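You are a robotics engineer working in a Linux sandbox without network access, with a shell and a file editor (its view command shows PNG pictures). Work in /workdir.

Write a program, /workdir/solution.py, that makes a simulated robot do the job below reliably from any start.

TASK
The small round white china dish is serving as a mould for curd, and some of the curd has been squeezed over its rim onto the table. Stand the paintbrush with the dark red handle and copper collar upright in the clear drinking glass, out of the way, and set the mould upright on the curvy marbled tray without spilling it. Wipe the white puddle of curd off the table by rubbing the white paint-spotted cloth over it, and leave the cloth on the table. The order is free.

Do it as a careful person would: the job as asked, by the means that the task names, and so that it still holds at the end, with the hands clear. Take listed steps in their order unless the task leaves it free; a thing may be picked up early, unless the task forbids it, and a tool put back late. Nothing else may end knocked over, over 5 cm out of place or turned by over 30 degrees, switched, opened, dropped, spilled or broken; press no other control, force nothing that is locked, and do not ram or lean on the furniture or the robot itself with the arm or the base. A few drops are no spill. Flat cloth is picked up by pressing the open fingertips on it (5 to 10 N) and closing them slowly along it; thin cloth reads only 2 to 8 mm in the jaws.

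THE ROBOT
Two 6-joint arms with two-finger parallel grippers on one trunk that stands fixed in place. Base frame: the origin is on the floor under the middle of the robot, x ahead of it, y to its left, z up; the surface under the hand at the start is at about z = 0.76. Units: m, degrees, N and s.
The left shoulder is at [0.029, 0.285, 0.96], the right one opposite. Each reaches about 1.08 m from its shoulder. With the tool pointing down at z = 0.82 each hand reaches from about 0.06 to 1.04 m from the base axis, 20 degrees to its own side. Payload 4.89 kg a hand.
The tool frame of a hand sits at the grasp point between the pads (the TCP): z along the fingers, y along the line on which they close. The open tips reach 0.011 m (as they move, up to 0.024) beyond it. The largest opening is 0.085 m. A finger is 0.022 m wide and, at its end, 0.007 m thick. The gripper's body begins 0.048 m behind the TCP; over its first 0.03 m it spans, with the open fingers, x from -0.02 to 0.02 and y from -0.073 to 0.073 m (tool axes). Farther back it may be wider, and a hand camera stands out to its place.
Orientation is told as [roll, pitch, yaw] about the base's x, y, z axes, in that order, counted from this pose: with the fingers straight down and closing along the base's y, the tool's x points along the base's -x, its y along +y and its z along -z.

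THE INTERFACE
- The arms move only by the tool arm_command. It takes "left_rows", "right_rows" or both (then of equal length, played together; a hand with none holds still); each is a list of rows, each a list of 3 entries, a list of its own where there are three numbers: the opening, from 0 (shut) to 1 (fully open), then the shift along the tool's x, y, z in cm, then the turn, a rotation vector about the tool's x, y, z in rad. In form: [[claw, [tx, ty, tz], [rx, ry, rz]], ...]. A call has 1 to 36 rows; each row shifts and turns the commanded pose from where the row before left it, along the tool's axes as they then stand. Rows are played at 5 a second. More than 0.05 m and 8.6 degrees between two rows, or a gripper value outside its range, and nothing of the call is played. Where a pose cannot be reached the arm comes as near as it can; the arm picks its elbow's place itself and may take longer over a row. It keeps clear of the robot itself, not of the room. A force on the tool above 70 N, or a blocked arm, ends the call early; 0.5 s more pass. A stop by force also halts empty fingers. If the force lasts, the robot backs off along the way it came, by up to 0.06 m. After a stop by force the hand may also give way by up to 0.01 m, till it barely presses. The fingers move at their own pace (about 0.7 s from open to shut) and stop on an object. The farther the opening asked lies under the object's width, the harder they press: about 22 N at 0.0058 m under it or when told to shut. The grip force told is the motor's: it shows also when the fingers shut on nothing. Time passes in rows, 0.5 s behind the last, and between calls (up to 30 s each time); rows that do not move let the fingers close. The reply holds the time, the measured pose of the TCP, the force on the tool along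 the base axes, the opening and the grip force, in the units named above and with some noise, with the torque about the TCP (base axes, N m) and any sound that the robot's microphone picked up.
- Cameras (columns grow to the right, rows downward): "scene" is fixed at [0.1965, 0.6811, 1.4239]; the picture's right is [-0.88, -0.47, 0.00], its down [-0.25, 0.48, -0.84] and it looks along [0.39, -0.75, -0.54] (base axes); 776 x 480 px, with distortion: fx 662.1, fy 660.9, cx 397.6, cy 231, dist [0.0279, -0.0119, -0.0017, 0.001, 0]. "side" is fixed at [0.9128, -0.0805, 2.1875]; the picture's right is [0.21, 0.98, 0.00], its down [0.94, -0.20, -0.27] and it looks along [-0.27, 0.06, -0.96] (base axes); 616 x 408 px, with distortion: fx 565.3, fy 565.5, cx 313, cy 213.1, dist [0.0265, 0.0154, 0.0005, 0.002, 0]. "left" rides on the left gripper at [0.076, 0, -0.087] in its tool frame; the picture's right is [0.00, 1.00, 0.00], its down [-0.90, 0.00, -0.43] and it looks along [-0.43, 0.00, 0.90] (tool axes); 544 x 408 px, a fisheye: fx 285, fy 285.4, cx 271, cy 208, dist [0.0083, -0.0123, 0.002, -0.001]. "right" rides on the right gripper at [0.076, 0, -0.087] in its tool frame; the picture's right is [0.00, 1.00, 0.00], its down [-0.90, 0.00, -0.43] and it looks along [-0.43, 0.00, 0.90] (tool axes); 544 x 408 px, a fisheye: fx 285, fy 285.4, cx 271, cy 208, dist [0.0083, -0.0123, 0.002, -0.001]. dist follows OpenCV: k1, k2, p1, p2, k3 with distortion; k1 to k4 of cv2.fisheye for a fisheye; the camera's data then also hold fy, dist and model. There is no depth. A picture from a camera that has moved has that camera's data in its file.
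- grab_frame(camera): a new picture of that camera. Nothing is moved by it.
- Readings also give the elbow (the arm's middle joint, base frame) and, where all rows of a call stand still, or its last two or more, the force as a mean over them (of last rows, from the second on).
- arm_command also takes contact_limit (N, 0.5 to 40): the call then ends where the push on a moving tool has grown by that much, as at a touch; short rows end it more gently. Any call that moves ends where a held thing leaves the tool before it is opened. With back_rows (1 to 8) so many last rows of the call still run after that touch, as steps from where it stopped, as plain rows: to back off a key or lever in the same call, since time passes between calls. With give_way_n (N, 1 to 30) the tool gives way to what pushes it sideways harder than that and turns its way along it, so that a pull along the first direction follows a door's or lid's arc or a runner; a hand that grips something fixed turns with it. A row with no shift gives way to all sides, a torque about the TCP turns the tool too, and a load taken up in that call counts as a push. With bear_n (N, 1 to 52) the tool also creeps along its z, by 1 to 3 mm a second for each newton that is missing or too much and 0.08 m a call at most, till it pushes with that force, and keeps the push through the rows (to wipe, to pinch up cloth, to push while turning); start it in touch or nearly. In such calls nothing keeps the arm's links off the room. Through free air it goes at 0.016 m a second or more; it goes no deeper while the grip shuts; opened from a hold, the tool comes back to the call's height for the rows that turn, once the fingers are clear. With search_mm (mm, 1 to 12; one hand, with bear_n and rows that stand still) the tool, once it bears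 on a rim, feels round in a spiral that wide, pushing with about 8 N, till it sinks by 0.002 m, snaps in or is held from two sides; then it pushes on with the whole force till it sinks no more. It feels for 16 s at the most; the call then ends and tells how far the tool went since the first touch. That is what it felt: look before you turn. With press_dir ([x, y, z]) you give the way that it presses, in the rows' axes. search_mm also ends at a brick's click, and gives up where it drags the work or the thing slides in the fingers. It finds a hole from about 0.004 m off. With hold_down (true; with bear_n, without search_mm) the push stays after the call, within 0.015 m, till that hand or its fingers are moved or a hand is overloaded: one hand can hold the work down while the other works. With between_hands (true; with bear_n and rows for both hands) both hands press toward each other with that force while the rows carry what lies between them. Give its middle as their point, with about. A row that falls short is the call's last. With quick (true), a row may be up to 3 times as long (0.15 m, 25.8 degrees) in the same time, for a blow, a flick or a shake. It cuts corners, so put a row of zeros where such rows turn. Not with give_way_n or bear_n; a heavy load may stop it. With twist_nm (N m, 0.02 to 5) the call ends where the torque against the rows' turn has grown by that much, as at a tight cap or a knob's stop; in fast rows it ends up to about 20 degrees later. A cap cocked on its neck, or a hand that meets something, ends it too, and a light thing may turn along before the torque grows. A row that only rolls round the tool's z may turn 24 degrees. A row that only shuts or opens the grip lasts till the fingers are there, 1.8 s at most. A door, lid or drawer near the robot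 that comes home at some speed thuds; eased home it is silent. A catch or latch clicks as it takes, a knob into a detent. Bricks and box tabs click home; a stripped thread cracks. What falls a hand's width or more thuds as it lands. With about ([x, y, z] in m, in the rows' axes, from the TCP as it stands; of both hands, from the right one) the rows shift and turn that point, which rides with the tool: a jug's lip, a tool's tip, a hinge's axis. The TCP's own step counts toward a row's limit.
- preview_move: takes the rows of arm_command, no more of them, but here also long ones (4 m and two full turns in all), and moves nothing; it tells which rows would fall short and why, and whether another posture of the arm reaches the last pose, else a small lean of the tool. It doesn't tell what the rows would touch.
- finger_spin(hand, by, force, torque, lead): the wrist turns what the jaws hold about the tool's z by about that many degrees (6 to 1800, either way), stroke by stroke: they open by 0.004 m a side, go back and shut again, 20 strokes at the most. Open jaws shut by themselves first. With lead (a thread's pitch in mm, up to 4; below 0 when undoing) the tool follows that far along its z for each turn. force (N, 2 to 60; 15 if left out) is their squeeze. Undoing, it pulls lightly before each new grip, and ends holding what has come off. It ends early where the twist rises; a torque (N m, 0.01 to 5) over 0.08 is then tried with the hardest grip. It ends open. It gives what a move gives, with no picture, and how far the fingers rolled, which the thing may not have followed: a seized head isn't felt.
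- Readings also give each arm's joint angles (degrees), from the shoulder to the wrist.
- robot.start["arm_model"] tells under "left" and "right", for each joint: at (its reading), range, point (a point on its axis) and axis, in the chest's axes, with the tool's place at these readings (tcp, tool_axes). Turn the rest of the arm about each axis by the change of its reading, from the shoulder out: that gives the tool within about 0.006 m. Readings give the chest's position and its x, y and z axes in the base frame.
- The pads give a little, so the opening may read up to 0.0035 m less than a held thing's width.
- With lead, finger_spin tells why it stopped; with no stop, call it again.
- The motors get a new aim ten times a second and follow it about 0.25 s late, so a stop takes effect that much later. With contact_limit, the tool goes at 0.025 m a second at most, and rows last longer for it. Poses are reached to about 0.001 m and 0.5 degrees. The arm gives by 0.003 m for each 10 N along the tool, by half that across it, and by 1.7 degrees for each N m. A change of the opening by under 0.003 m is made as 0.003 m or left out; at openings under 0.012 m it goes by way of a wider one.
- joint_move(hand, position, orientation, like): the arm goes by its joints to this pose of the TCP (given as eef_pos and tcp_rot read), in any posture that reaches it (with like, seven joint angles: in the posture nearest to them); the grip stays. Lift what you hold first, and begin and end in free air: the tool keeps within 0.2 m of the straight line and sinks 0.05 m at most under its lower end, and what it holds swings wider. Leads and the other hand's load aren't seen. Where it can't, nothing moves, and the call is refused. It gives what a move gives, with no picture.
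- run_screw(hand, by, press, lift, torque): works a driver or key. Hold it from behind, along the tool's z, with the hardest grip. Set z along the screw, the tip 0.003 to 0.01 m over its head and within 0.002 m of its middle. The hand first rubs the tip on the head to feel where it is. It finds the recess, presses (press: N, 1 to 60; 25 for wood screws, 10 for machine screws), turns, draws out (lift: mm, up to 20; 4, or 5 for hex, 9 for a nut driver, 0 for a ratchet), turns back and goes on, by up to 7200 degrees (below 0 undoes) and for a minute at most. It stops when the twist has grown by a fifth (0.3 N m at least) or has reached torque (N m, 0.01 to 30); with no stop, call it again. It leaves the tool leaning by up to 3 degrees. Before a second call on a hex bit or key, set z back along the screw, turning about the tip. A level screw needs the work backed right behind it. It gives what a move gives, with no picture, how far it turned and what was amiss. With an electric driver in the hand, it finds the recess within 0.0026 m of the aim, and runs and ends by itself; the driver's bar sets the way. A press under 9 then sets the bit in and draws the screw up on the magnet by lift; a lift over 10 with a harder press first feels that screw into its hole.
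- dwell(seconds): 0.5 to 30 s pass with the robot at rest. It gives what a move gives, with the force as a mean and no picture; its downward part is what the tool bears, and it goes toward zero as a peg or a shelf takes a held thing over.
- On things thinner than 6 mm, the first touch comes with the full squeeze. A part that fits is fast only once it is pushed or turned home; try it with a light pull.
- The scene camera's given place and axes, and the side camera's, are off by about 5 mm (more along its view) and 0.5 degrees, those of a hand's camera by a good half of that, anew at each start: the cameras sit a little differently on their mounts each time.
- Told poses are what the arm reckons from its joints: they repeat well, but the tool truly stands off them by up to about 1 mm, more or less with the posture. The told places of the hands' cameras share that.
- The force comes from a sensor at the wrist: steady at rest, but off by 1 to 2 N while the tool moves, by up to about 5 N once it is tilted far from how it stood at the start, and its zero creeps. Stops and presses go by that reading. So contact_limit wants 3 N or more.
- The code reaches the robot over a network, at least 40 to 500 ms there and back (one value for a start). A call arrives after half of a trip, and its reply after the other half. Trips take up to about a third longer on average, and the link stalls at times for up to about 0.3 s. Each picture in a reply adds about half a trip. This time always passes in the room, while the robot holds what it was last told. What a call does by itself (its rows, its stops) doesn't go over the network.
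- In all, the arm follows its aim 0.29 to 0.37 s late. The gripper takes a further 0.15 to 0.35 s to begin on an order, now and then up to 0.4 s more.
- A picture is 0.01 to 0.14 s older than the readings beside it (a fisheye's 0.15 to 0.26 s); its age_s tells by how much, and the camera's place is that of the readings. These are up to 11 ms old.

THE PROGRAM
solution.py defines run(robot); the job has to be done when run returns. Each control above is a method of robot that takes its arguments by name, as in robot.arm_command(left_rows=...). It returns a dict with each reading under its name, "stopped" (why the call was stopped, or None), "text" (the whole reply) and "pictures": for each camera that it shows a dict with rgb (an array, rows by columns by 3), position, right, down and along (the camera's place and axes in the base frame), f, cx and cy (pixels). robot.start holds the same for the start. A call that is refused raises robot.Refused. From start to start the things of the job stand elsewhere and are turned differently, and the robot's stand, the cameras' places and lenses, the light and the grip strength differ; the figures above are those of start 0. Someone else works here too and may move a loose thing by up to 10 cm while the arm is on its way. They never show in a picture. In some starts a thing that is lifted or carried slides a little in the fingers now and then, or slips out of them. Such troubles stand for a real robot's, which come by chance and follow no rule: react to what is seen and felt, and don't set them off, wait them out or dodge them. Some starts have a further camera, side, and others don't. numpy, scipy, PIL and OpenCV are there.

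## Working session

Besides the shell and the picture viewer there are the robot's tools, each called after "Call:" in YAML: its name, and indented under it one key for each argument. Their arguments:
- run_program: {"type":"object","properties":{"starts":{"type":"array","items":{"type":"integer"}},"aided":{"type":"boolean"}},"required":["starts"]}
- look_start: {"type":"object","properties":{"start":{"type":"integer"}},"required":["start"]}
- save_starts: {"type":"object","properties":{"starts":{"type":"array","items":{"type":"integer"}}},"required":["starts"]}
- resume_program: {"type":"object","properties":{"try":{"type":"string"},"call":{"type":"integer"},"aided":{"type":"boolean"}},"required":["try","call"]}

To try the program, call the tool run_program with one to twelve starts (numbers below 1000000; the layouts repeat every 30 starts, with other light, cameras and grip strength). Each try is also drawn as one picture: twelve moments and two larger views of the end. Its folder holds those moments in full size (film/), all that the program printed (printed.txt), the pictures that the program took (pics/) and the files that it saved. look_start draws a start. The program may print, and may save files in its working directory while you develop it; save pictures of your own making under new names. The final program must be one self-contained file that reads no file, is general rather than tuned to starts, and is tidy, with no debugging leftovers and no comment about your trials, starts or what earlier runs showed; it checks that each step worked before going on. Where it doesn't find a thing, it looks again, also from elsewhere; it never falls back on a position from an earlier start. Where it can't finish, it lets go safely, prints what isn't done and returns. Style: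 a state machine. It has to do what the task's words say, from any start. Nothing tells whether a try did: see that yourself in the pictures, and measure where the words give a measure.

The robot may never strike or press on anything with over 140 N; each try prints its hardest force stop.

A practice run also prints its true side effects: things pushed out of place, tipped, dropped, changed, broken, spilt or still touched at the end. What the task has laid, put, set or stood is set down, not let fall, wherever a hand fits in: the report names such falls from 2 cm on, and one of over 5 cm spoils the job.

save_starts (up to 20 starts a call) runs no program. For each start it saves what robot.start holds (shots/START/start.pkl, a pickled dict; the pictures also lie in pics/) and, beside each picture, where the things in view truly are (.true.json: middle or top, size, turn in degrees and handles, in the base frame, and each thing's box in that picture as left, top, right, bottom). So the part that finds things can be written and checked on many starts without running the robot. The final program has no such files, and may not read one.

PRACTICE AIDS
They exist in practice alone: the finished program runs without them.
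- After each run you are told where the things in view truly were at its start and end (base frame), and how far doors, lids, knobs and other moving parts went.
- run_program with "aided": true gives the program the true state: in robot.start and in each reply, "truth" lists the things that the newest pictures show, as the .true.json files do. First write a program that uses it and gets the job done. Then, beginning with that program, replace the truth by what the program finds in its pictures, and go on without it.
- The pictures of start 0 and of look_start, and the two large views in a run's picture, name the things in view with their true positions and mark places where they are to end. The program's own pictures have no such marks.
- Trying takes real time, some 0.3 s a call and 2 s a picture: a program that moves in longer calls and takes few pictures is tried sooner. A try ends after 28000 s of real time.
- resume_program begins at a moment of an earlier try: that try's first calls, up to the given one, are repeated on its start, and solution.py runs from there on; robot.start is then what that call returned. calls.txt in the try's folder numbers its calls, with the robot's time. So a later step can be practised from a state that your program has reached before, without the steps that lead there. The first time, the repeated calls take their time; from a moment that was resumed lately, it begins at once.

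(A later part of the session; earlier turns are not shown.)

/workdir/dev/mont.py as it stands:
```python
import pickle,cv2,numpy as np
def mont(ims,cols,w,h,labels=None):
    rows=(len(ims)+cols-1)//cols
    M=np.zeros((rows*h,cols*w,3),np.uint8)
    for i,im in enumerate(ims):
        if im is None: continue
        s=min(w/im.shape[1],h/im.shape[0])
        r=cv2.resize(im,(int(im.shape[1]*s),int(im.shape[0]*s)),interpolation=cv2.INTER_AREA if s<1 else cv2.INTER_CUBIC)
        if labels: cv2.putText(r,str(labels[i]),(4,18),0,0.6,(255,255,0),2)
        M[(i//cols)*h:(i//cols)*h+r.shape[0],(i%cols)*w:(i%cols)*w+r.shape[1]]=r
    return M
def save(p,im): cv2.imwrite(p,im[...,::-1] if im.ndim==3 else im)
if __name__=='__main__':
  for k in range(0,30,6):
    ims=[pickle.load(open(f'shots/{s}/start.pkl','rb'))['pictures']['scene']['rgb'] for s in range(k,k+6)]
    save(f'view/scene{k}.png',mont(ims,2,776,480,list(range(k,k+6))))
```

View /workdir/view/scene0.png

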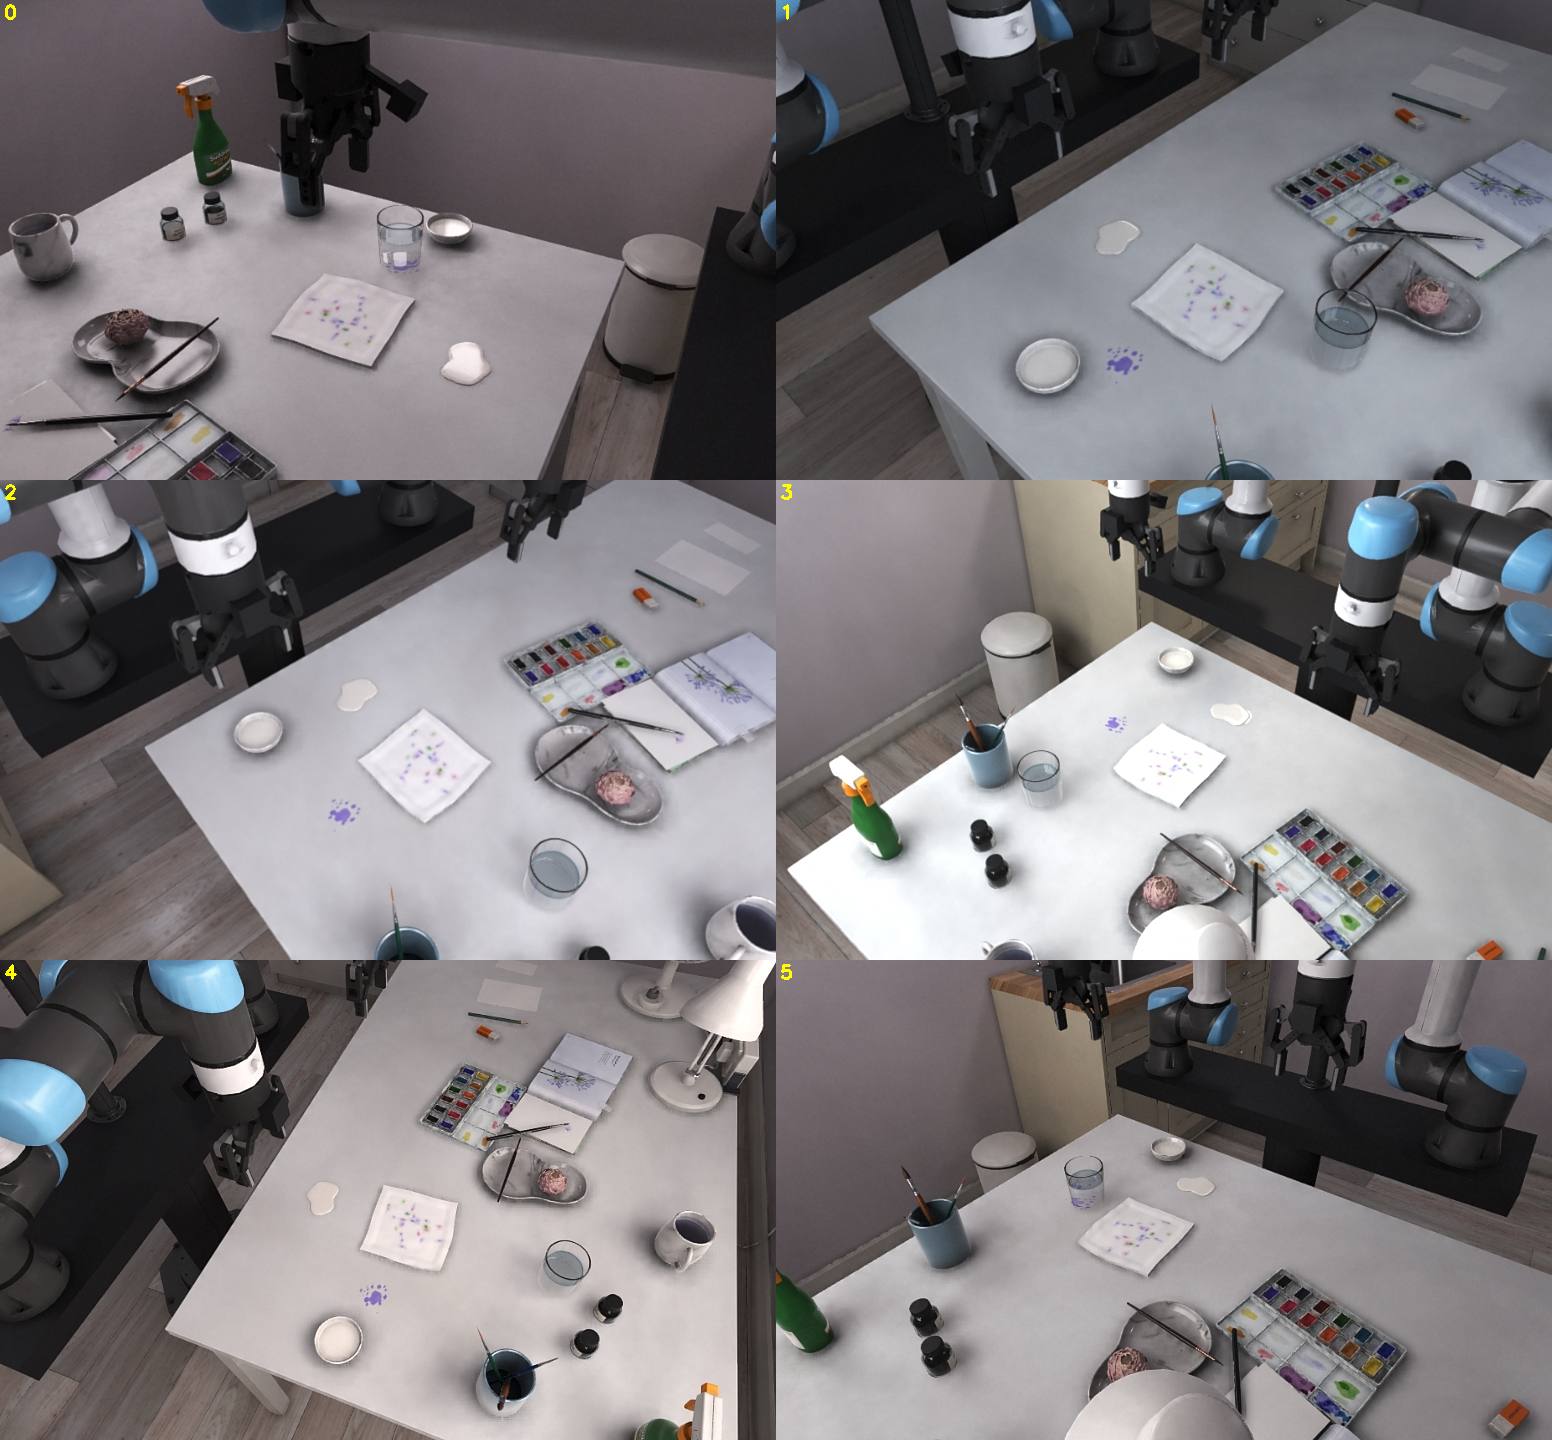

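View /workdir/view/scene6.png

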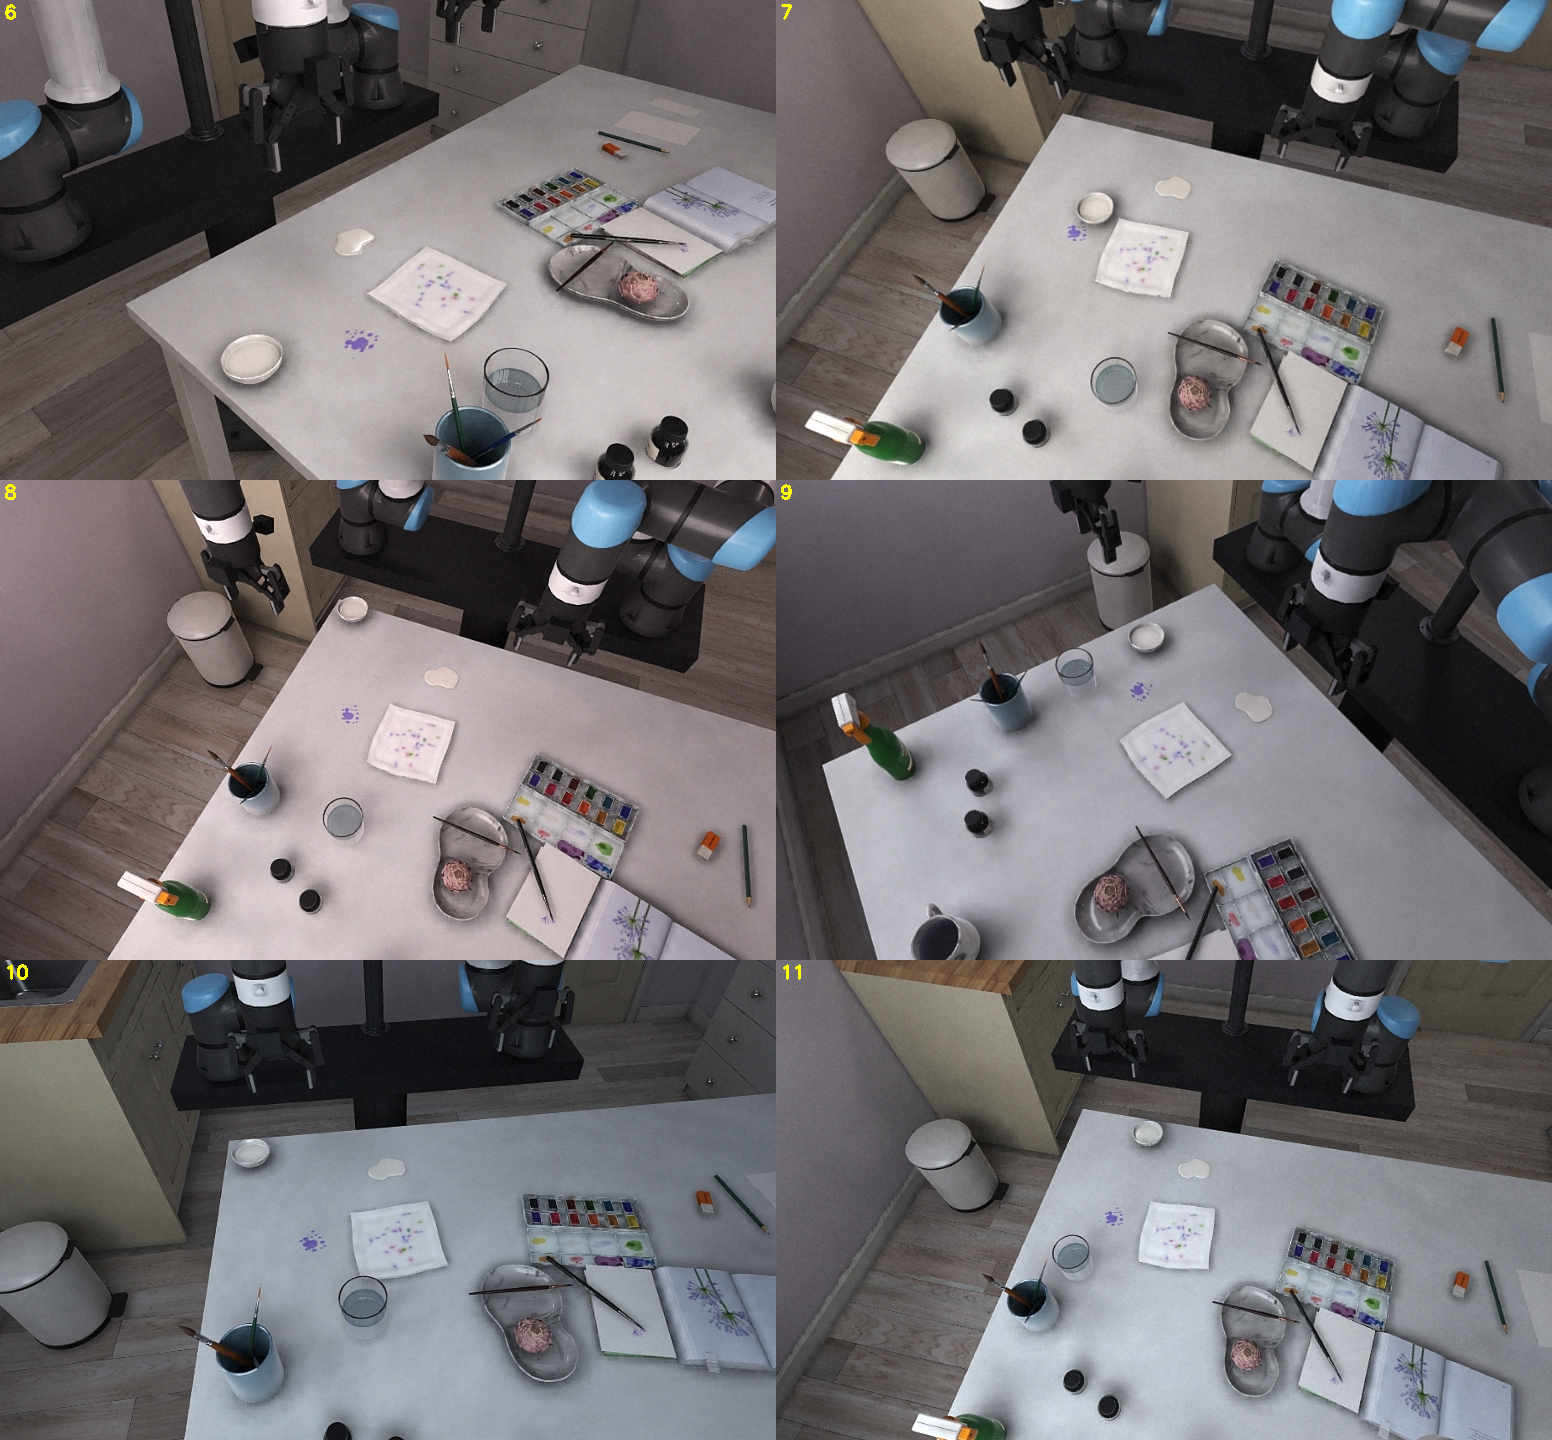

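```bash
cd /workdir; python3 - <<'E'
import sys; sys.path.insert(0,'dev')
from mont import *
S=[pickle.load(open(f'shots/{s}/start.pkl','rb'))['pictures'] for s in range(30)]
save('view/left.png',mont([S[s]['left']['rgb'] for s in range(1,10)],3,544,408,list(range(1,10))))
save('view/right.png',mont([S[s]['right']['rgb'] for s in range(1,10)],3,544,408,list(range(1,10))))
for s in range(30):
    print(s,[(c,S[s][c]['rgb'].shape[:2],S[s][c]['f'],S[s][c]['model']) for c in S[s]])
E
```

```text
0 [('scene', (480, 776), 662.1, 'radial'), ('right', (408, 544), 285.0, 'fisheye'), ('left', (408, 544), 285.0, 'fisheye'), ('side', (408, 616), 565.3, 'radial')]
1 [('scene', (480, 776), 662.1, 'radial'), ('right', (408, 544), 285.0, 'fisheye'), ('left', (408, 544), 285.0, 'fisheye'), ('side', (408, 616), 531.4, 'radial')]
2 [('scene', (480, 776), 581.2, 'radial'), ('right', (408, 544), 285.0, 'fisheye'), ('left', (408, 544), 285.0, 'fisheye'), ('side', (408, 616), 495.9, 'radial')]
3 [('scene', (480, 776), 662.1, 'radial'), ('right', (408, 544), 285.0, 'fisheye'), ('left', (408, 544), 285.0, 'fisheye'), ('side', (408, 616), 427.6, 'radial')]
4 [('scene', (480, 776), 515.6, 'radial'), ('right', (408, 544), 285.0, 'fisheye'), ('left', (408, 544), 285.0, 'fisheye'), ('side', (408, 616), 431.9, 'radial')]
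5 [('scene', (480, 776), 493.5, 'radial'), ('right', (408, 544), 285.0, 'fisheye'), ('left', (408, 544), 285.0, 'fisheye'), ('side', (408, 616), 354.7, 'radial')]
6 [('scene', (480, 776), 612.1, 'radial'), ('right', (408, 544), 285.0, 'fisheye'), ('left', (408, 544), 285.0, 'fisheye'), ('side', (408, 616), 382.7, 'radial')]
7 [('scene', (480, 776), 467.7, 'radial'), ('right', (408, 544), 285.0, 'fisheye'), ('left', (408, 544), 285.0, 'fisheye'), ('side', (408, 616), 365.5, 'radial')]
8 [('scene', (480, 776), 449.9, 'radial'), ('right', (408, 544), 285.0, 'fisheye'), ('left', (408, 544), 285.0, 'fisheye'), ('side', (408, 616), 393.1, 'radial')]
9 [('scene', (480, 776), 496.6, 'radial'), ('right', (408, 544), 285.0, 'fisheye'), ('left', (408, 544), 285.0, 'fisheye'), ('side', (408, 616), 565.3, 'radial')]
10 [('scene', (480, 776), 506.1, 'radial'), ('right', (408, 544), 285.0, 'fisheye'), ('left', (408, 544), 285.0, 'fisheye'), ('side', (408, 616), 563.6, 'radial')]
11 [('scene', (480, 776), 425.5, 'radial'), ('right', (408, 544), 285.0, 'fisheye'), ('left', (408, 544), 285.0, 'fisheye'), ('side', (408, 616), 520.4, 'radial')]
12 [('scene', (480, 776), 506.1, 'radial'), ('right', (408, 544), 285.0, 'fisheye'), ('left', (408, 544), 285.0, 'fisheye'), ('side', (408, 616), 388.7, 'radial')]
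13 [('scene', (480, 776), 520.3, 'radial'), ('right', (408, 544), 285.0, 'fisheye'), ('left', (408, 544), 285.0, 'fisheye'), ('side', (408, 616), 404.2, 'radial')]
14 [('scene', (480, 776), 520.7, 'radial'), ('right', (408, 544), 285.0, 'fisheye'), ('left', (408, 544), 285.0, 'fisheye'), ('side', (408, 616), 423.8, 'radial')]
15 [('scene', (480, 776), 662.1, 'radial'), ('right', (408, 544), 285.0, 'fisheye'), ('left', (408, 544), 285.0, 'fisheye'), ('side', (408, 616), 488.5, 'radial')]
16 [('scene', (480, 776), 572.4, 'radial'), ('right', (408, 544), 285.0, 'fisheye'), ('left', (408, 544), 285.0, 'fisheye'), ('side', (408, 616), 390.2, 'radial')]
17 [('scene', (480, 776), 435.5, 'radial'), ('right', (408, 544), 285.0, 'fisheye'), ('left', (408, 544), 285.0, 'fisheye'), ('side', (408, 616), 328.8, 'radial')]
18 [('scene', (480, 776), 434.5, 'radial'), ('right', (408, 544), 285.0, 'fisheye'), ('left', (408, 544), 285.0, 'fisheye'), ('side', (408, 616), 496.6, 'radial')]
19 [('scene', (480, 776), 606.6, 'radial'), ('right', (408, 544), 285.0, 'fisheye'), ('left', (408, 544), 285.0, 'fisheye'), ('side', (408, 616), 565.3, 'radial')]
20 [('scene', (480, 776), 662.1, 'radial'), ('right', (408, 544), 285.0, 'fisheye'), ('left', (408, 544), 285.0, 'fisheye'), ('side', (408, 616), 423.3, 'radial')]
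21 [('scene', (480, 776), 538.6, 'radial'), ('right', (408, 544), 285.0, 'fisheye'), ('left', (408, 544), 285.0, 'fisheye'), ('side', (408, 616), 483.6, 'radial')]
22 [('scene', (480, 776), 492.5, 'radial'), ('right', (408, 544), 285.0, 'fisheye'), ('left', (408, 544), 285.0, 'fisheye'), ('side', (408, 616), 478.2, 'radial')]
23 [('scene', (480, 776), 614.4, 'radial'), ('right', (408, 544), 285.0, 'fisheye'), ('left', (408, 544), 285.0, 'fisheye'), ('side', (408, 616), 551.3, 'radial')]
24 [('scene', (480, 776), 469.9, 'radial'), ('right', (408, 544), 285.0, 'fisheye'), ('left', (408, 544), 285.0, 'fisheye'), ('side', (408, 616), 361.1, 'radial')]
25 [('scene', (480, 776), 551.8, 'radial'), ('right', (408, 544), 285.0, 'fisheye'), ('left', (408, 544), 285.0, 'fisheye'), ('side', (408, 616), 528.8, 'radial')]
26 [('scene', (480, 776), 495.3, 'radial'), ('right', (408, 544), 285.0, 'fisheye'), ('left', (408, 544), 285.0, 'fisheye'), ('side', (408, 616), 401.7, 'radial')]
27 [('scene', (480, 776), 582.8, 'radial'), ('right', (408, 544), 285.0, 'fisheye'), ('left', (408, 544), 285.0, 'fisheye'), ('side', (408, 616), 413.9, 'radial')]
28 [('scene', (480, 776), 517.6, 'radial'), ('right', (408, 544), 285.0, 'fisheye'), ('left', (408, 544), 285.0, 'fisheye'), ('side', (408, 616), 346.7, 'radial')]
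29 [('scene', (480, 776), 525.8, 'radial'), ('right', (408, 544), 285.0, 'fisheye'), ('left', (408, 544), 285.0, 'fisheye'), ('side', (408, 616), 535.4, 'radial')]
```

View /workdir/view/left.png

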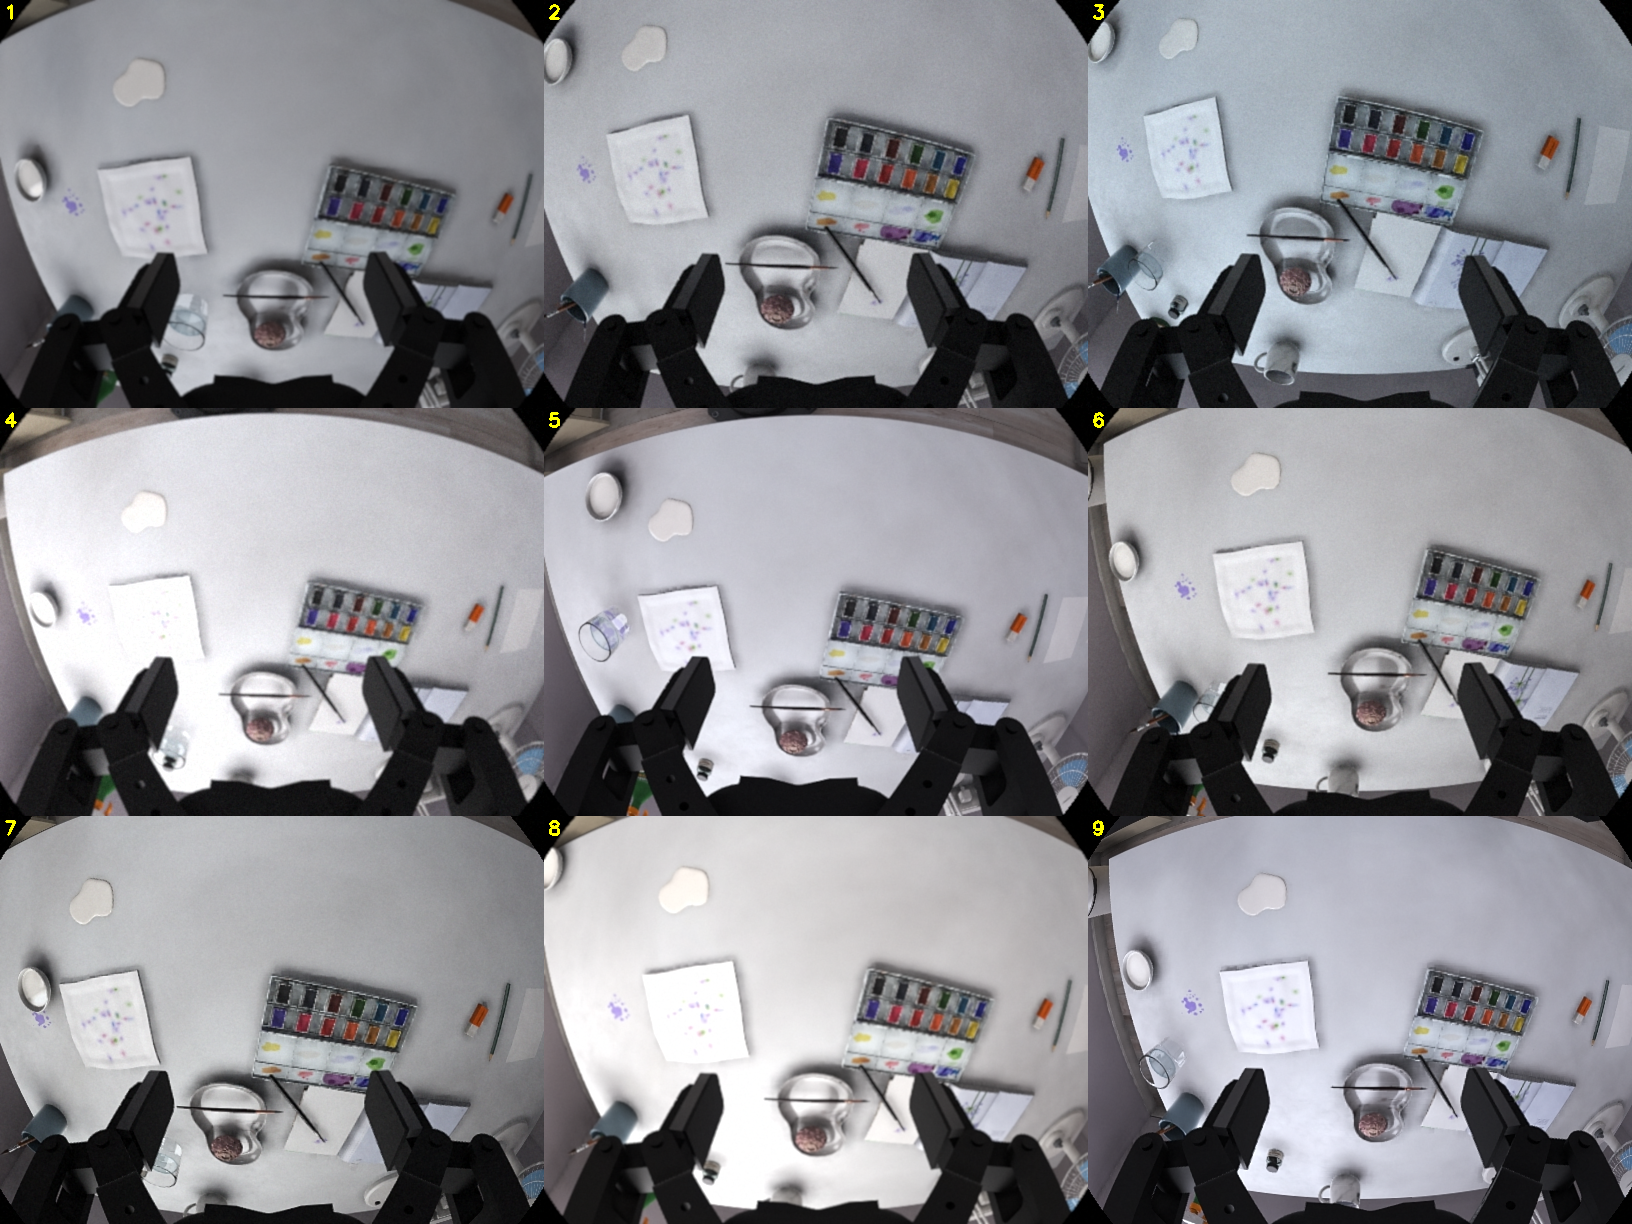

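```bash
cd /workdir; cat > dev/base.py <<'E'
import numpy as np, cv2, pickle, time
from scipy.spatial.transform import Rotation as Rot
R0=np.diag([-1.,1.,-1.])
def rpy2R(rpy): return Rot.from_euler('xyz',rpy,degrees=True).as_matrix()@R0
def R2rpy(R): return Rot.from_matrix(R@R0).as_euler('xyz',degrees=True)
class Arm:
    def __init__(s,robot):
        s.r=robot; s.last=robot.start; s.claw={'left':1.0,'right':1.0}; s.n=0; s.log=[]
    def pose(s,h): return np.array(s.last[h+'_eef_pos'],float), rpy2R(s.last[h+'_tcp_rot'])
    def rows(s,h,p,R,step=0.03,ang=7,claw=None):
        p0,Ra=s.pose(h); p=np.array(p,float)
        rv=Rot.from_matrix(Ra.T@R).as_rotvec()
        n=int(max(1,np.ceil(np.linalg.norm(p-p0)/step),np.ceil(np.degrees(np.linalg.norm(rv))/ang)))
        out=[]; Rc=Ra
        if claw is not None: s.claw[h]=claw
        for i in range(n):
            out.append([s.claw[h],(Rc.T@(p-p0)/n*100).tolist(),(rv/n).tolist()])
            Rc=Rc@Rot.from_rotvec(rv/n).as_matrix()
        return out
    def cmd(s,h,rows,**k):
        for i in range(0,len(rows),36):
            t=time.time()
            s.last=s.r.arm_command(**{h+'_rows':rows[i:i+36]},**k)
            L=s.last
            print('cmd',h,len(rows),k,'t',L['clock'],L[h+'_eef_pos'],L[h+'_tcp_rot'],'F',L[h+'_force'],'M',L[h+'_moment'],'w',L[h+'_grip_width'],L[h+'_finger_force'],'q',L[h+'_joint angles'],'stop',L['stopped'],list(L['pictures']))
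            if L['stopped']: print(L['text']); break
        return s.last
    def move(s,h,p,R,step=0.03,ang=7,claw=None,**k):
        return s.cmd(h,s.rows(h,p,R,step,ang,claw),**k)
    def hold(s,h,claw,n=4,**k):
        s.claw[h]=claw
        return s.cmd(h,[[claw,[0,0,0],[0,0,0]]]*n,**k)
    def grab(s,c,tag=''):
        r=s.r.grab_frame(camera=c)
        s.log.append((tag,c,r)); pickle.dump(s.log,open('log.pkl','wb'))
        return r
def truth(r): return {t['name']:t for t in r['truth']}
def look_R(along,yaw_dir=None):
    pass
E
cat dev/base.py > solution.py; cat >> solution.py <<'E'
def run(robot):
    A=Arm(robot); T=truth(robot.start)
    print(robot.start.keys()); print([x for x in dir(robot) if not x.startswith('_')])
    tr=np.array(T['marbled tray']['centre']); d=np.array(T['china mixing dish']['centre']); g=np.array(T['water glass']['centre']); c=np.array(T['blotting cloth']['centre'])
    r=A.move('left',[tr[0]+0.02,tr[1],0.95],rpy2R([0,0,0])); print(r['text']); print(r.keys())
    r=A.grab('left','tray95'); print(r['text']); print(r.keys())
    A.move('left',[tr[0]+0.03,tr[1],0.86],rpy2R([0,0,0])); A.grab('left','tray86')
    A.move('left',[tr[0]-0.10,tr[1],0.85],rpy2R([0,-30,0])); A.grab('left','tray_obl')
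    A.move('left',[tr[0]-0.10,tr[1],0.95],rpy2R([0,0,0]))
    A.move('left',[c[0]+0.0,c[1],0.90],rpy2R([0,0,0])); A.grab('left','cloth')
    A.move('left',[0.47,0.03,0.86],rpy2R([0,0,0])); A.grab('left','puddle')
    A.move('left',[0.55,0.25,1.0],rpy2R([0,0,0]))
    A.move('right',[d[0],d[1],0.92],rpy2R([0,0,0])); A.grab('right','dish92')
    A.move('right',[d[0],d[1],0.83],rpy2R([0,0,0])); A.grab('right','dish83')
    A.move('right',[d[0]-0.04,d[1],0.84],rpy2R([0,-20,0])); A.grab('right','dish_obl')
    A.move('right',[d[0],d[1],0.95],rpy2R([0,0,0]))
    A.move('right',[g[0],g[1],0.95],rpy2R([0,0,0])); A.grab('right','glass95')
    A.move('right',[g[0]-0.1,g[1],0.93],rpy2R([0,-25,0])); A.grab('right','glass_obl')
    print(robot.preview_move(right_rows=[[1,[-80,0,0],[0,0,0]]]))
    print(robot.preview_move(right_rows=[[1,[-5,0,0],[0,0,0]]]))
E
```

```text
(no output)
```

Call:
run_program:
  starts: [2]
  aided: true

```text
start 2: the program ran to its end; ended at 32 s after 25 calls; force stops 0; side effects: none; picture: runs/003_start2/film.png
truly, at the start (base frame, m): dark red round brush middle [0.796, 0.162, 0.782], turned -2.0 degrees; water glass middle [0.927, -0.046, 0.806], turned 163.0 degrees; china mixing dish middle [0.403, -0.229, 0.773], turned 67.0 degrees; marbled tray middle [0.851, 0.166, 0.77], turned -90.0 degrees; blotting cloth middle [0.638, -0.037, 0.763], its own corners [[0.546, 0.042, 0.763], [0.558, -0.125, 0.763], [0.725, -0.114, 0.766], [0.713, 0.052, 0.763]], 100% lying open; white table top [0.775, 0.35, 0.76], turned -90.0 degrees; lamp black paint pan middle [0.587, 0.262, 0.766], turned -101.0 degrees; violet paint pan middle [0.625, 0.255, 0.766], turned -101.0 degrees; blue grey paint pan middle [0.594, 0.3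, 0.766], turned -101.0 degrees; rose paint pan middle [0.632, 0.293, 0.766], turned -101.0 degrees; burnt sienna paint pan middle [0.601, 0.338, 0.766], turned -101.0 degrees; scarlet paint pan middle [0.64, 0.331, 0.766], turned -101.0 degrees; folding palette middle [0.624, 0.353, 0.766], turned -101.0 degrees; sap green paint pan middle [0.608, 0.376, 0.766], turned -101.0 degrees; orange paint pan middle [0.647, 0.368, 0.766], turned -101.0 degrees; palette lid middle [0.713, 0.336, 0.762], turned to 180.0 degrees (shut 0.0, open 180.0)
truly, at the end (base frame, m): dark red round brush middle [0.796, 0.162, 0.782], turned -2.0 degrees; water glass middle [0.927, -0.046, 0.806], turned 163.0 degrees; china mixing dish middle [0.403, -0.229, 0.773], turned 67.0 degrees; marbled tray middle [0.851, 0.166, 0.77], turned -90.0 degrees; blotting cloth middle [0.638, -0.037, 0.763], its own corners [[0.546, 0.042, 0.763], [0.558, -0.125, 0.763], [0.725, -0.114, 0.766], [0.713, 0.052, 0.763]], 100% lying open; white table top [0.775, 0.35, 0.76], turned -90.0 degrees; brush tuft middle [0.829, -0.267, 0.915], turned to 0.6 degrees (shut 0.0, open 75.0); lamp black paint pan middle [0.587, 0.262, 0.766], turned -101.0 degrees; blue grey paint pan middle [0.594, 0.3, 0.766], turned -101.0 degrees; violet paint pan middle [0.625, 0.255, 0.766], turned -101.0 degrees; sepia ink cap middle [1.04, -0.09, 0.812], turned -90.0 degrees; indigo ink cap middle [1.01, -0.17, 0.812], turned -90.0 degrees; rose paint pan middle [0.632, 0.293, 0.766], turned -101.0 degrees; pink peony candle middle [0.89, 0.158, 0.793], turned -70.0 degrees; burnt sienna paint pan middle [0.601, 0.338, 0.766], turned -101.0 degrees; sepia ink bottle middle [1.04, -0.09, 0.787], turned -90.0 degrees
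truly, parts that move: palette lid turns from 0 (shut) to 180 (open) degrees: 180 at the start, 180 to 180 on the way, 180 at the end; pad cover turns from 0 (shut) to 184 (open) degrees: -0 at the start, -0 to -0 on the way, -0 at the end; clip jaw turns from -4 (shut) to 24 (open) degrees: -1.8 at the start, -1.8 to -1.8 on the way, -1.8 at the end; brush tuft turns from 0 (shut) to 75 (open) degrees: 0 at the start, 0 to 0.6 on the way, 0.6 at the end; brush tuft turns from 0 (shut) to 75 (open) degrees: 0 at the start, 0 to 0 on the way, 0 at the end; brush tuft turns from 0 (shut) to 75 (open) degrees: 0 at the start, 0 to 0 on the way, 0 at the end; brush tuft turns from 0 (shut) to 75 (open) degrees: 0.6 at the start, 0.6 to 0.6 on the way, 0.6 at the end; brush tuft turns from 0 (shut) to 75 (open) degrees: 0.2 at the start, 0.2 to 0.2 on the way, 0.2 at the end
 red round brush', 'centre': [0.796, 0.162, 0.782], 'size': [0.008, 0.008, 0.177], 'yaw': -2.0, 'tilt': 90, 'foot_top_z': [0.778, 0.786]}, {'name': 'water glass', 'centre': [0.927, -0.046, 0.806], 'size': [0.08, 0.078, 0.092], 'yaw': 163.0, 'tilt': 0, 'foot_top_z': [0.76, 0.852]}, {'name': 'china mixing dish', 'centre': [0.403, -0.229, 0.773], 'size': [0.086, 0.084, 0.027], 'yaw': 67.0, 'tilt': 0, 'foot_top_z': [0.76, 0.787]}, {'name': 'marbled tray', 'centre': [0.851, 0.166, 0.77], 'size': [0.142, 0.226, 0.02], 'yaw': -90.0, 'tilt': 0, 'foot_top_z': [0.76, 0.78]}, {'name': 'blotting cloth', 'centre': [0.638, -0.037, 0.763], 'corners': [[0.725, -0.114, 0.766], [0.713, 0.052, 0.763], [0.546, 0.042, 0.763], [0.558, -0.125, 0.763]], 'top_z': 0.766, 'own_corners': [[0.546, 0.042, 0.763], [0.558, -0.125, 0.763], [0.725, -0.114, 0.766], [0.713, 0.052, 0.763]], 'lies_open': 1.0}, {'name': 'white table', 'top':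 [0.775, 0.35, 0.76], 'size': [1.46, 0.95], 'yaw': -90.0}, {'name': 'brush tuft', 'centre': [0.829, -0.267, 0.915], 'moves': 'turns', 'axis': [-0.86, -0.25, -0.45], 'pivot': [0.833, -0.27, 0.908], 'now': 0.6, 'shut_open': [0.0, 75.0]}, {'name': 'lamp black paint pan', 'centre': [0.587, 0.262, 0.766], 'size': [0.019, 0.03, 0.009], 'yaw': -101.0, 'tilt': 0, 'foot_top_z': [0.762, 0.77]}, {'name': 'blue grey paint pan', 'centre': [0.594, 0.3, 0.766], 'size': [0.019, 0.03, 0.009], 'yaw': -101.0, 'tilt': 0, 'foot_top_z': [0.762, 0.77]}, {'name': 'violet paint pan', 'centre': [0.625, 0.255, 0.766], 'size': [0.019, 0.03, 0.009], 'yaw': -101.0, 'tilt': 0, 'foot_top_z': [0.762, 0.77]}, {'name': 'sepia ink cap', 'centre': [1.04, -0.09, 0.812], 'size': [0.03, 0.03, 0.013], 'yaw': -90.0, 'tilt': 0, 'foot_top_z': [0.805, 0.818]}, {'name': 'indigo ink cap', 'centre': [1.01, -0.17, 0.812], 'size': [0.03, 0.03, 0.013], 'yaw': -90.0, 'tilt': 0, 'foot_top_z': [0.805, 0.818]}, {'name': 'rose paint pan', 'centre': [0.632, 0.293, 0.766], 'size': [0.019, 0.03, 0.009], 'yaw': -101.0, 'tilt': 0, 'foot_top_z': [0.762, 0.77]}, {'name': 'pink peony candle', 'centre': [0.89, 0.158, 0.793], 'size': [0.061, 0.059, 0.05], 'yaw': -70.0, 'tilt': 0, 'foot_top_z': [0.767, 0.818]}, {'name': 'burnt sienna paint pan', 'centre': [0.601, 0.338, 0.766], 'size': [0.019, 0.03, 0.009], 'yaw': -101.0, 'tilt': 0, 'foot_top_z': [0.762, 0.77]}, {'name': 'sepia ink bottle', 'centre': [1.04, -0.09, 0.787], 'size': [0.042, 0.042, 0.055], 'yaw': -90.0, 'tilt': 0, 'foot_top_z': [0.76, 0.815]}], 'pictures': {}}
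```

```bash
cd /workdir; ls -R runs/003_start2 | head -80; cut -c1-400 runs/003_start2/printed.txt; cat runs/003_start2/calls.txt | cut -c1-200 | head
```

```text
runs/003_start2:
calls.txt
film
film.png
log.pkl
pics
printed.txt
solution.py

runs/003_start2/film:
00_0s.png
01_7s.png
02_7s.png
03_13s.png
04_13s.png
05_18s.png
06_18s.png
07_24s.png
08_24s.png
09_30s.png
10_30s.png
11_32s.png

runs/003_start2/pics:
000_left.json
000_left.png
000_right.json
000_right.png
000_scene.json
000_scene.png
000_side.json
000_side.png
002_left.json
002_left.png
004_left.json
004_left.png
007_left.json
007_left.png
011_left.json
011_left.png
013_left.json
013_left.png
017_right.json
017_right.png
019_right.json
019_right.png
022_right.json
022_right.png
026_right.json
026_right.png
028_right.json
028_right.png
dict_keys(['stopped', 'text', 'clock', 'left_eef_pos', 'left_tcp_rot', 'left_force', 'left_moment', 'left_grip_width', 'left_finger_force', 'left_joint angles', 'left_elbow', 'right_eef_pos', 'right_tcp_rot', 'right_force', 'right_moment', 'right_grip_width', 'right_finger_force', 'right_joint angles', 'right_elbow', 'chest position', 'chest axes', 'truth', 'pictures', 'arm_model'])
['Refused', 'start']
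cmd left 11 {} t 2.9 [0.8703, 0.1662, 0.9501] [0.0, 0.1, 0.0] F [0.2, 0.2, 0.3] M [-0.03, 0.04, -0.01] w 0.085 0.1 q [8.3, 54.8, 0.0, 37.1, 91.7, 90.0, 8.3] stop None []
clock: 2.9
left_eef_pos: [0.8703, 0.1662, 0.9501]
left_tcp_rot: [0.0, 0.1, 0.0]
left_force: [0.2, 0.2, 0.3]
left_moment: [-0.03, 0.04, -0.01]
left_grip_width: 0.085
left_finger_force: 0.1
left_joint angles: [8.3, 54.8, 0.0, 37.1, 91.7, 90.0, 8.3]
left_elbow: [0.403, 0.3629, 1.2049]
right_eef_pos: [0.5666, -0.2628, 1.1273]
right_tcp_rot: [0.0, 0.0, 0.0]
right_force: [-0.4, 0.6, -0.1]
right_moment: [-0.1, -0.02, -0.03]
right_grip_width: 0.085
right_finger_force: 0.0
right_joint angles: [2.6, 2.9, 0.0, 89.3, 92.2, 90.0, 2.6]
right_elbow: [0.0811, -0.412, 1.384]
left joints allow a turn about the tool's z of: [180.0, -160.0]
chest position: [-0.0, 0.0, 0.9599]
chest axes: [[1.0, -0.0001, 0.0001], [0.0001, 1.0, 0.0001], [-0.0001, -0.0001, 1.0]]
dict_keys(['stopped', 'text', 'clock', 'left_eef_pos', 'left_tcp_rot', 'left_force', 'left_moment', 'left_grip_width', 'left_finger_force', 'left_joint angles', 'left_elbow', 'right_eef_pos', 'right_tcp_rot', 'right_force', 'right_moment', 'right_grip_width', 'right_finger_force', 'right_joint angles', 'right_elbow', "left joints allow a turn about the tool's z of", 'chest position', 'chest axes',
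taken
dict_keys(['stopped', 'text', 'taken', 'truth', 'pictures'])
cmd left 4 {} t 4.7 [0.881, 0.166, 0.8596] [0.0, 0.1, 0.0] F [0.3, 0.1, -0.1] M [-0.01, 0.04, 0.0] w 0.085 0.0 q [8.2, 59.1, 0.0, 42.1, 101.2, 90.0, 8.2] stop None []
cmd left 5 {} t 7.4 [0.7519, 0.1656, 0.8495] [0.3, -30.1, -0.2] F [0.3, -0.9, 0.6] M [0.11, 0.09, 0.07] w 0.085 0.1 q [11.7, 37.3, 0.0, 100.0, 166.9, 96.0, 10.0] stop None []
cmd left 5 {} t 10.3 [0.7499, 0.1672, 0.9502] [-0.3, 0.1, 0.0] F [0.2, -0.1, -0.3] M [0.02, 0.02, -0.01] w 0.085 0.0 q [9.5, 35.6, 0.0, 71.3, 106.8, 89.7, 9.5] stop None []
cmd left 8 {} t 12.6 [0.6382, -0.037, 0.8997] [0.0, 0.0, 0.1] F [0.0, 0.0, -0.3] M [0.01, 0.0, 0.0] w 0.085 0.0 q [27.8, 38.3, 0.0, 74.5, 112.8, 90.0, 27.9] stop None []
cmd left 7 {} t 15.0 [0.4705, 0.0298, 0.8599] [0.0, -0.2, 0.1] F [0.5, -0.8, 0.2] M [0.13, 0.08, -0.01] w 0.085 0.1 q [29.9, 21.0, 0.0, 109.6, 130.7, 90.1, 30.0] stop None []
cmd left 10 {} t 17.9 [0.5501, 0.2499, 1.0] [-0.1, -0.1, 0.1] F [0.3, -0.7, -0.3] M [0.1, 0.04, 0.01] w 0.085 0.0 q [4.1, 4.8, 0.0, 106.4, 111.2, 89.9, 4.2] stop None []
cmd right 9 {} t 20.5 [0.4025, -0.2292, 0.9205] [0.0, 0.0, 0.0] F [0.3, 0.1, 0.5] M [-0.02, 0.08, 0.0] w 0.085 0.0 q [9.1, -7.7, 0.0, 131.6, 124.0, 90.0, 9.2] stop None []
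cmd right 4 {} t 22.2 [0.4033, -0.2294, 0.8302] [0.0, 0.0, 0.0] F [-0.1, 0.1, 0.4] M [-0.01, 0.02, 0.01] w 0.085 0.0 q [9.1, 4.3, 0.0, 138.4, 142.6, 90.0, 9.1] stop None []
cmd right 3 {} t 23.8 [0.3632, -0.2284, 0.8398] [-0.1, -19.9, 0.0] F [-0.1, 1.0, 0.2] M [-0.14, 0.01, -0.07] w 0.085 0.1 q [13.8, -1.3, 0.0, 154.7, 172.7, 94.8, 13.0] stop None []
cmd right 4 {} t 25.5 [0.402, -0.2299, 0.9506] [0.0, -0.3, 0.1] F [-0.2, -0.2, 0.4] M [0.02, -0.02, -0.03] w 0.085 0.1 q [9.1, -10.7, 0.0, 129.0, 118.6, 90.0, 9.0] stop None []
cmd right 19 {} t 30.0 [0.88, -0.064, 0.9469] [0.2, 0.2, 0.0] F [-0.7, 0.3, 0.1] M [-0.07, -0.05, -0.02] w 0.085 0.1 q [14.8, 73.1, 0.0, 1.3, 74.2, 89.7, 14.8] stop None []
cmd right 4 {} t 31.8 [0.8271, -0.0462, 0.9306] [0.2, -25.2, 0.0] F [-0.2, 0.8, 0.4] M [-0.08, 0.02, -0.03] w 0.085 0.1 q [19.2, 44.6, 0.0, 68.5, 137.1, 97.9, 17.5] stop None []
{'stopped': None, 'text': 'right hand would fall short: row 1 (row 1: joint 3 at its end (1 is at the shoulder); short by 0.642 m and 0.0 degrees; no clear posture reaches the last pose from here)', 'right hand would fall short': 'row 1 (row 1: joint 3 at its end (1 is at the shoulder); short by 0.642 m and 0.0 degrees; no clear posture reaches the last pose from here)', 'truth': [{'name': 'dark r
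{'stopped': None, 'text': 'every row is in reach', 'every row is in reach': '', 'truth': [{'name': 'dark red round brush', 'centre': [0.796, 0.162, 0.782], 'size': [0.008, 0.008, 0.177], 'yaw': -2.0, 'tilt': 90, 'foot_top_z': [0.778, 0.786]}, {'name': 'water glass', 'centre': [0.927, -0.046, 0.806], 'size': [0.08, 0.078, 0.092], 'yaw': 163.0, 'tilt': 0, 'foot_top_z': [0.76, 0.852]}, {'name': 'chin
1 2.9 s arm_command
2 3.0 s grab_frame
3 4.7 s arm_command
4 4.8 s grab_frame
5 7.4 s arm_command
6 7.6 s grab_frame
7 10.3 s arm_command
8 12.6 s arm_command
9 12.8 s grab_frame
10 15.0 s arm_command
```

```bash
cd /workdir; python3 - <<'E'
import sys; sys.path.insert(0,'dev')
from mont import *
L=pickle.load(open('runs/003_start2/log.pkl','rb'))
ims=[r['pictures'][c]['rgb'] for t,c,r in L]
save('view/a.png',mont(ims[:4],2,816,612,[l[0] for l in L[:4]]))
save('view/b.png',mont(ims[4:],3,544,408,[l[0] for l in L[4:]]))
for t,c,r in L: print(t,[x for x in r['truth'] if 'tuft' in x['name']])
E
```

```text
tray95 [{'name': 'brush tuft', 'centre': [0.799, 0.256, 0.782], 'moves': 'turns', 'axis': [0.0, 0.0, -1.0], 'pivot': [0.799, 0.25, 0.782], 'now': 0.0, 'shut_open': [0.0, 75.0]}]
tray86 [{'name': 'brush tuft', 'centre': [0.799, 0.256, 0.782], 'moves': 'turns', 'axis': [0.0, 0.0, -1.0], 'pivot': [0.799, 0.25, 0.782], 'now': 0.0, 'shut_open': [0.0, 75.0]}, {'name': 'brush tuft', 'centre': [0.889, 0.348, 0.775], 'moves': 'turns', 'axis': [0.0, 0.02, -1.0], 'pivot': [0.884, 0.345, 0.775], 'now': 0.0, 'shut_open': [0.0, 75.0]}]
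tray_obl [{'name': 'brush tuft', 'centre': [0.799, 0.256, 0.782], 'moves': 'turns', 'axis': [0.0, 0.0, -1.0], 'pivot': [0.799, 0.25, 0.782], 'now': 0.0, 'shut_open': [0.0, 75.0]}]
cloth []
puddle [{'name': 'brush tuft', 'centre': [0.882, -0.36, 0.919], 'moves': 'turns', 'axis': [0.55, -0.73, -0.41], 'pivot': [0.883, -0.355, 0.912], 'now': 0.0, 'shut_open': [0.0, 75.0]}]
dish92 []
dish83 []
dish_obl []
glass95 [{'name': 'brush tuft', 'centre': [0.829, -0.267, 0.915], 'moves': 'turns', 'axis': [-0.86, -0.25, -0.45], 'pivot': [0.833, -0.27, 0.908], 'now': 0.6, 'shut_open': [0.0, 75.0]}, {'name': 'brush tuft', 'centre': [0.946, -0.263, 0.911], 'moves': 'turns', 'axis': [0.45, 0.74, -0.5], 'pivot': [0.944, -0.264, 0.908], 'now': 0.2, 'shut_open': [0.0, 75.0]}]
glass_obl [{'name': 'brush tuft', 'centre': [0.829, -0.267, 0.915], 'moves': 'turns', 'axis': [-0.86, -0.25, -0.45], 'pivot': [0.833, -0.27, 0.908], 'now': 0.6, 'shut_open': [0.0, 75.0]}]
```

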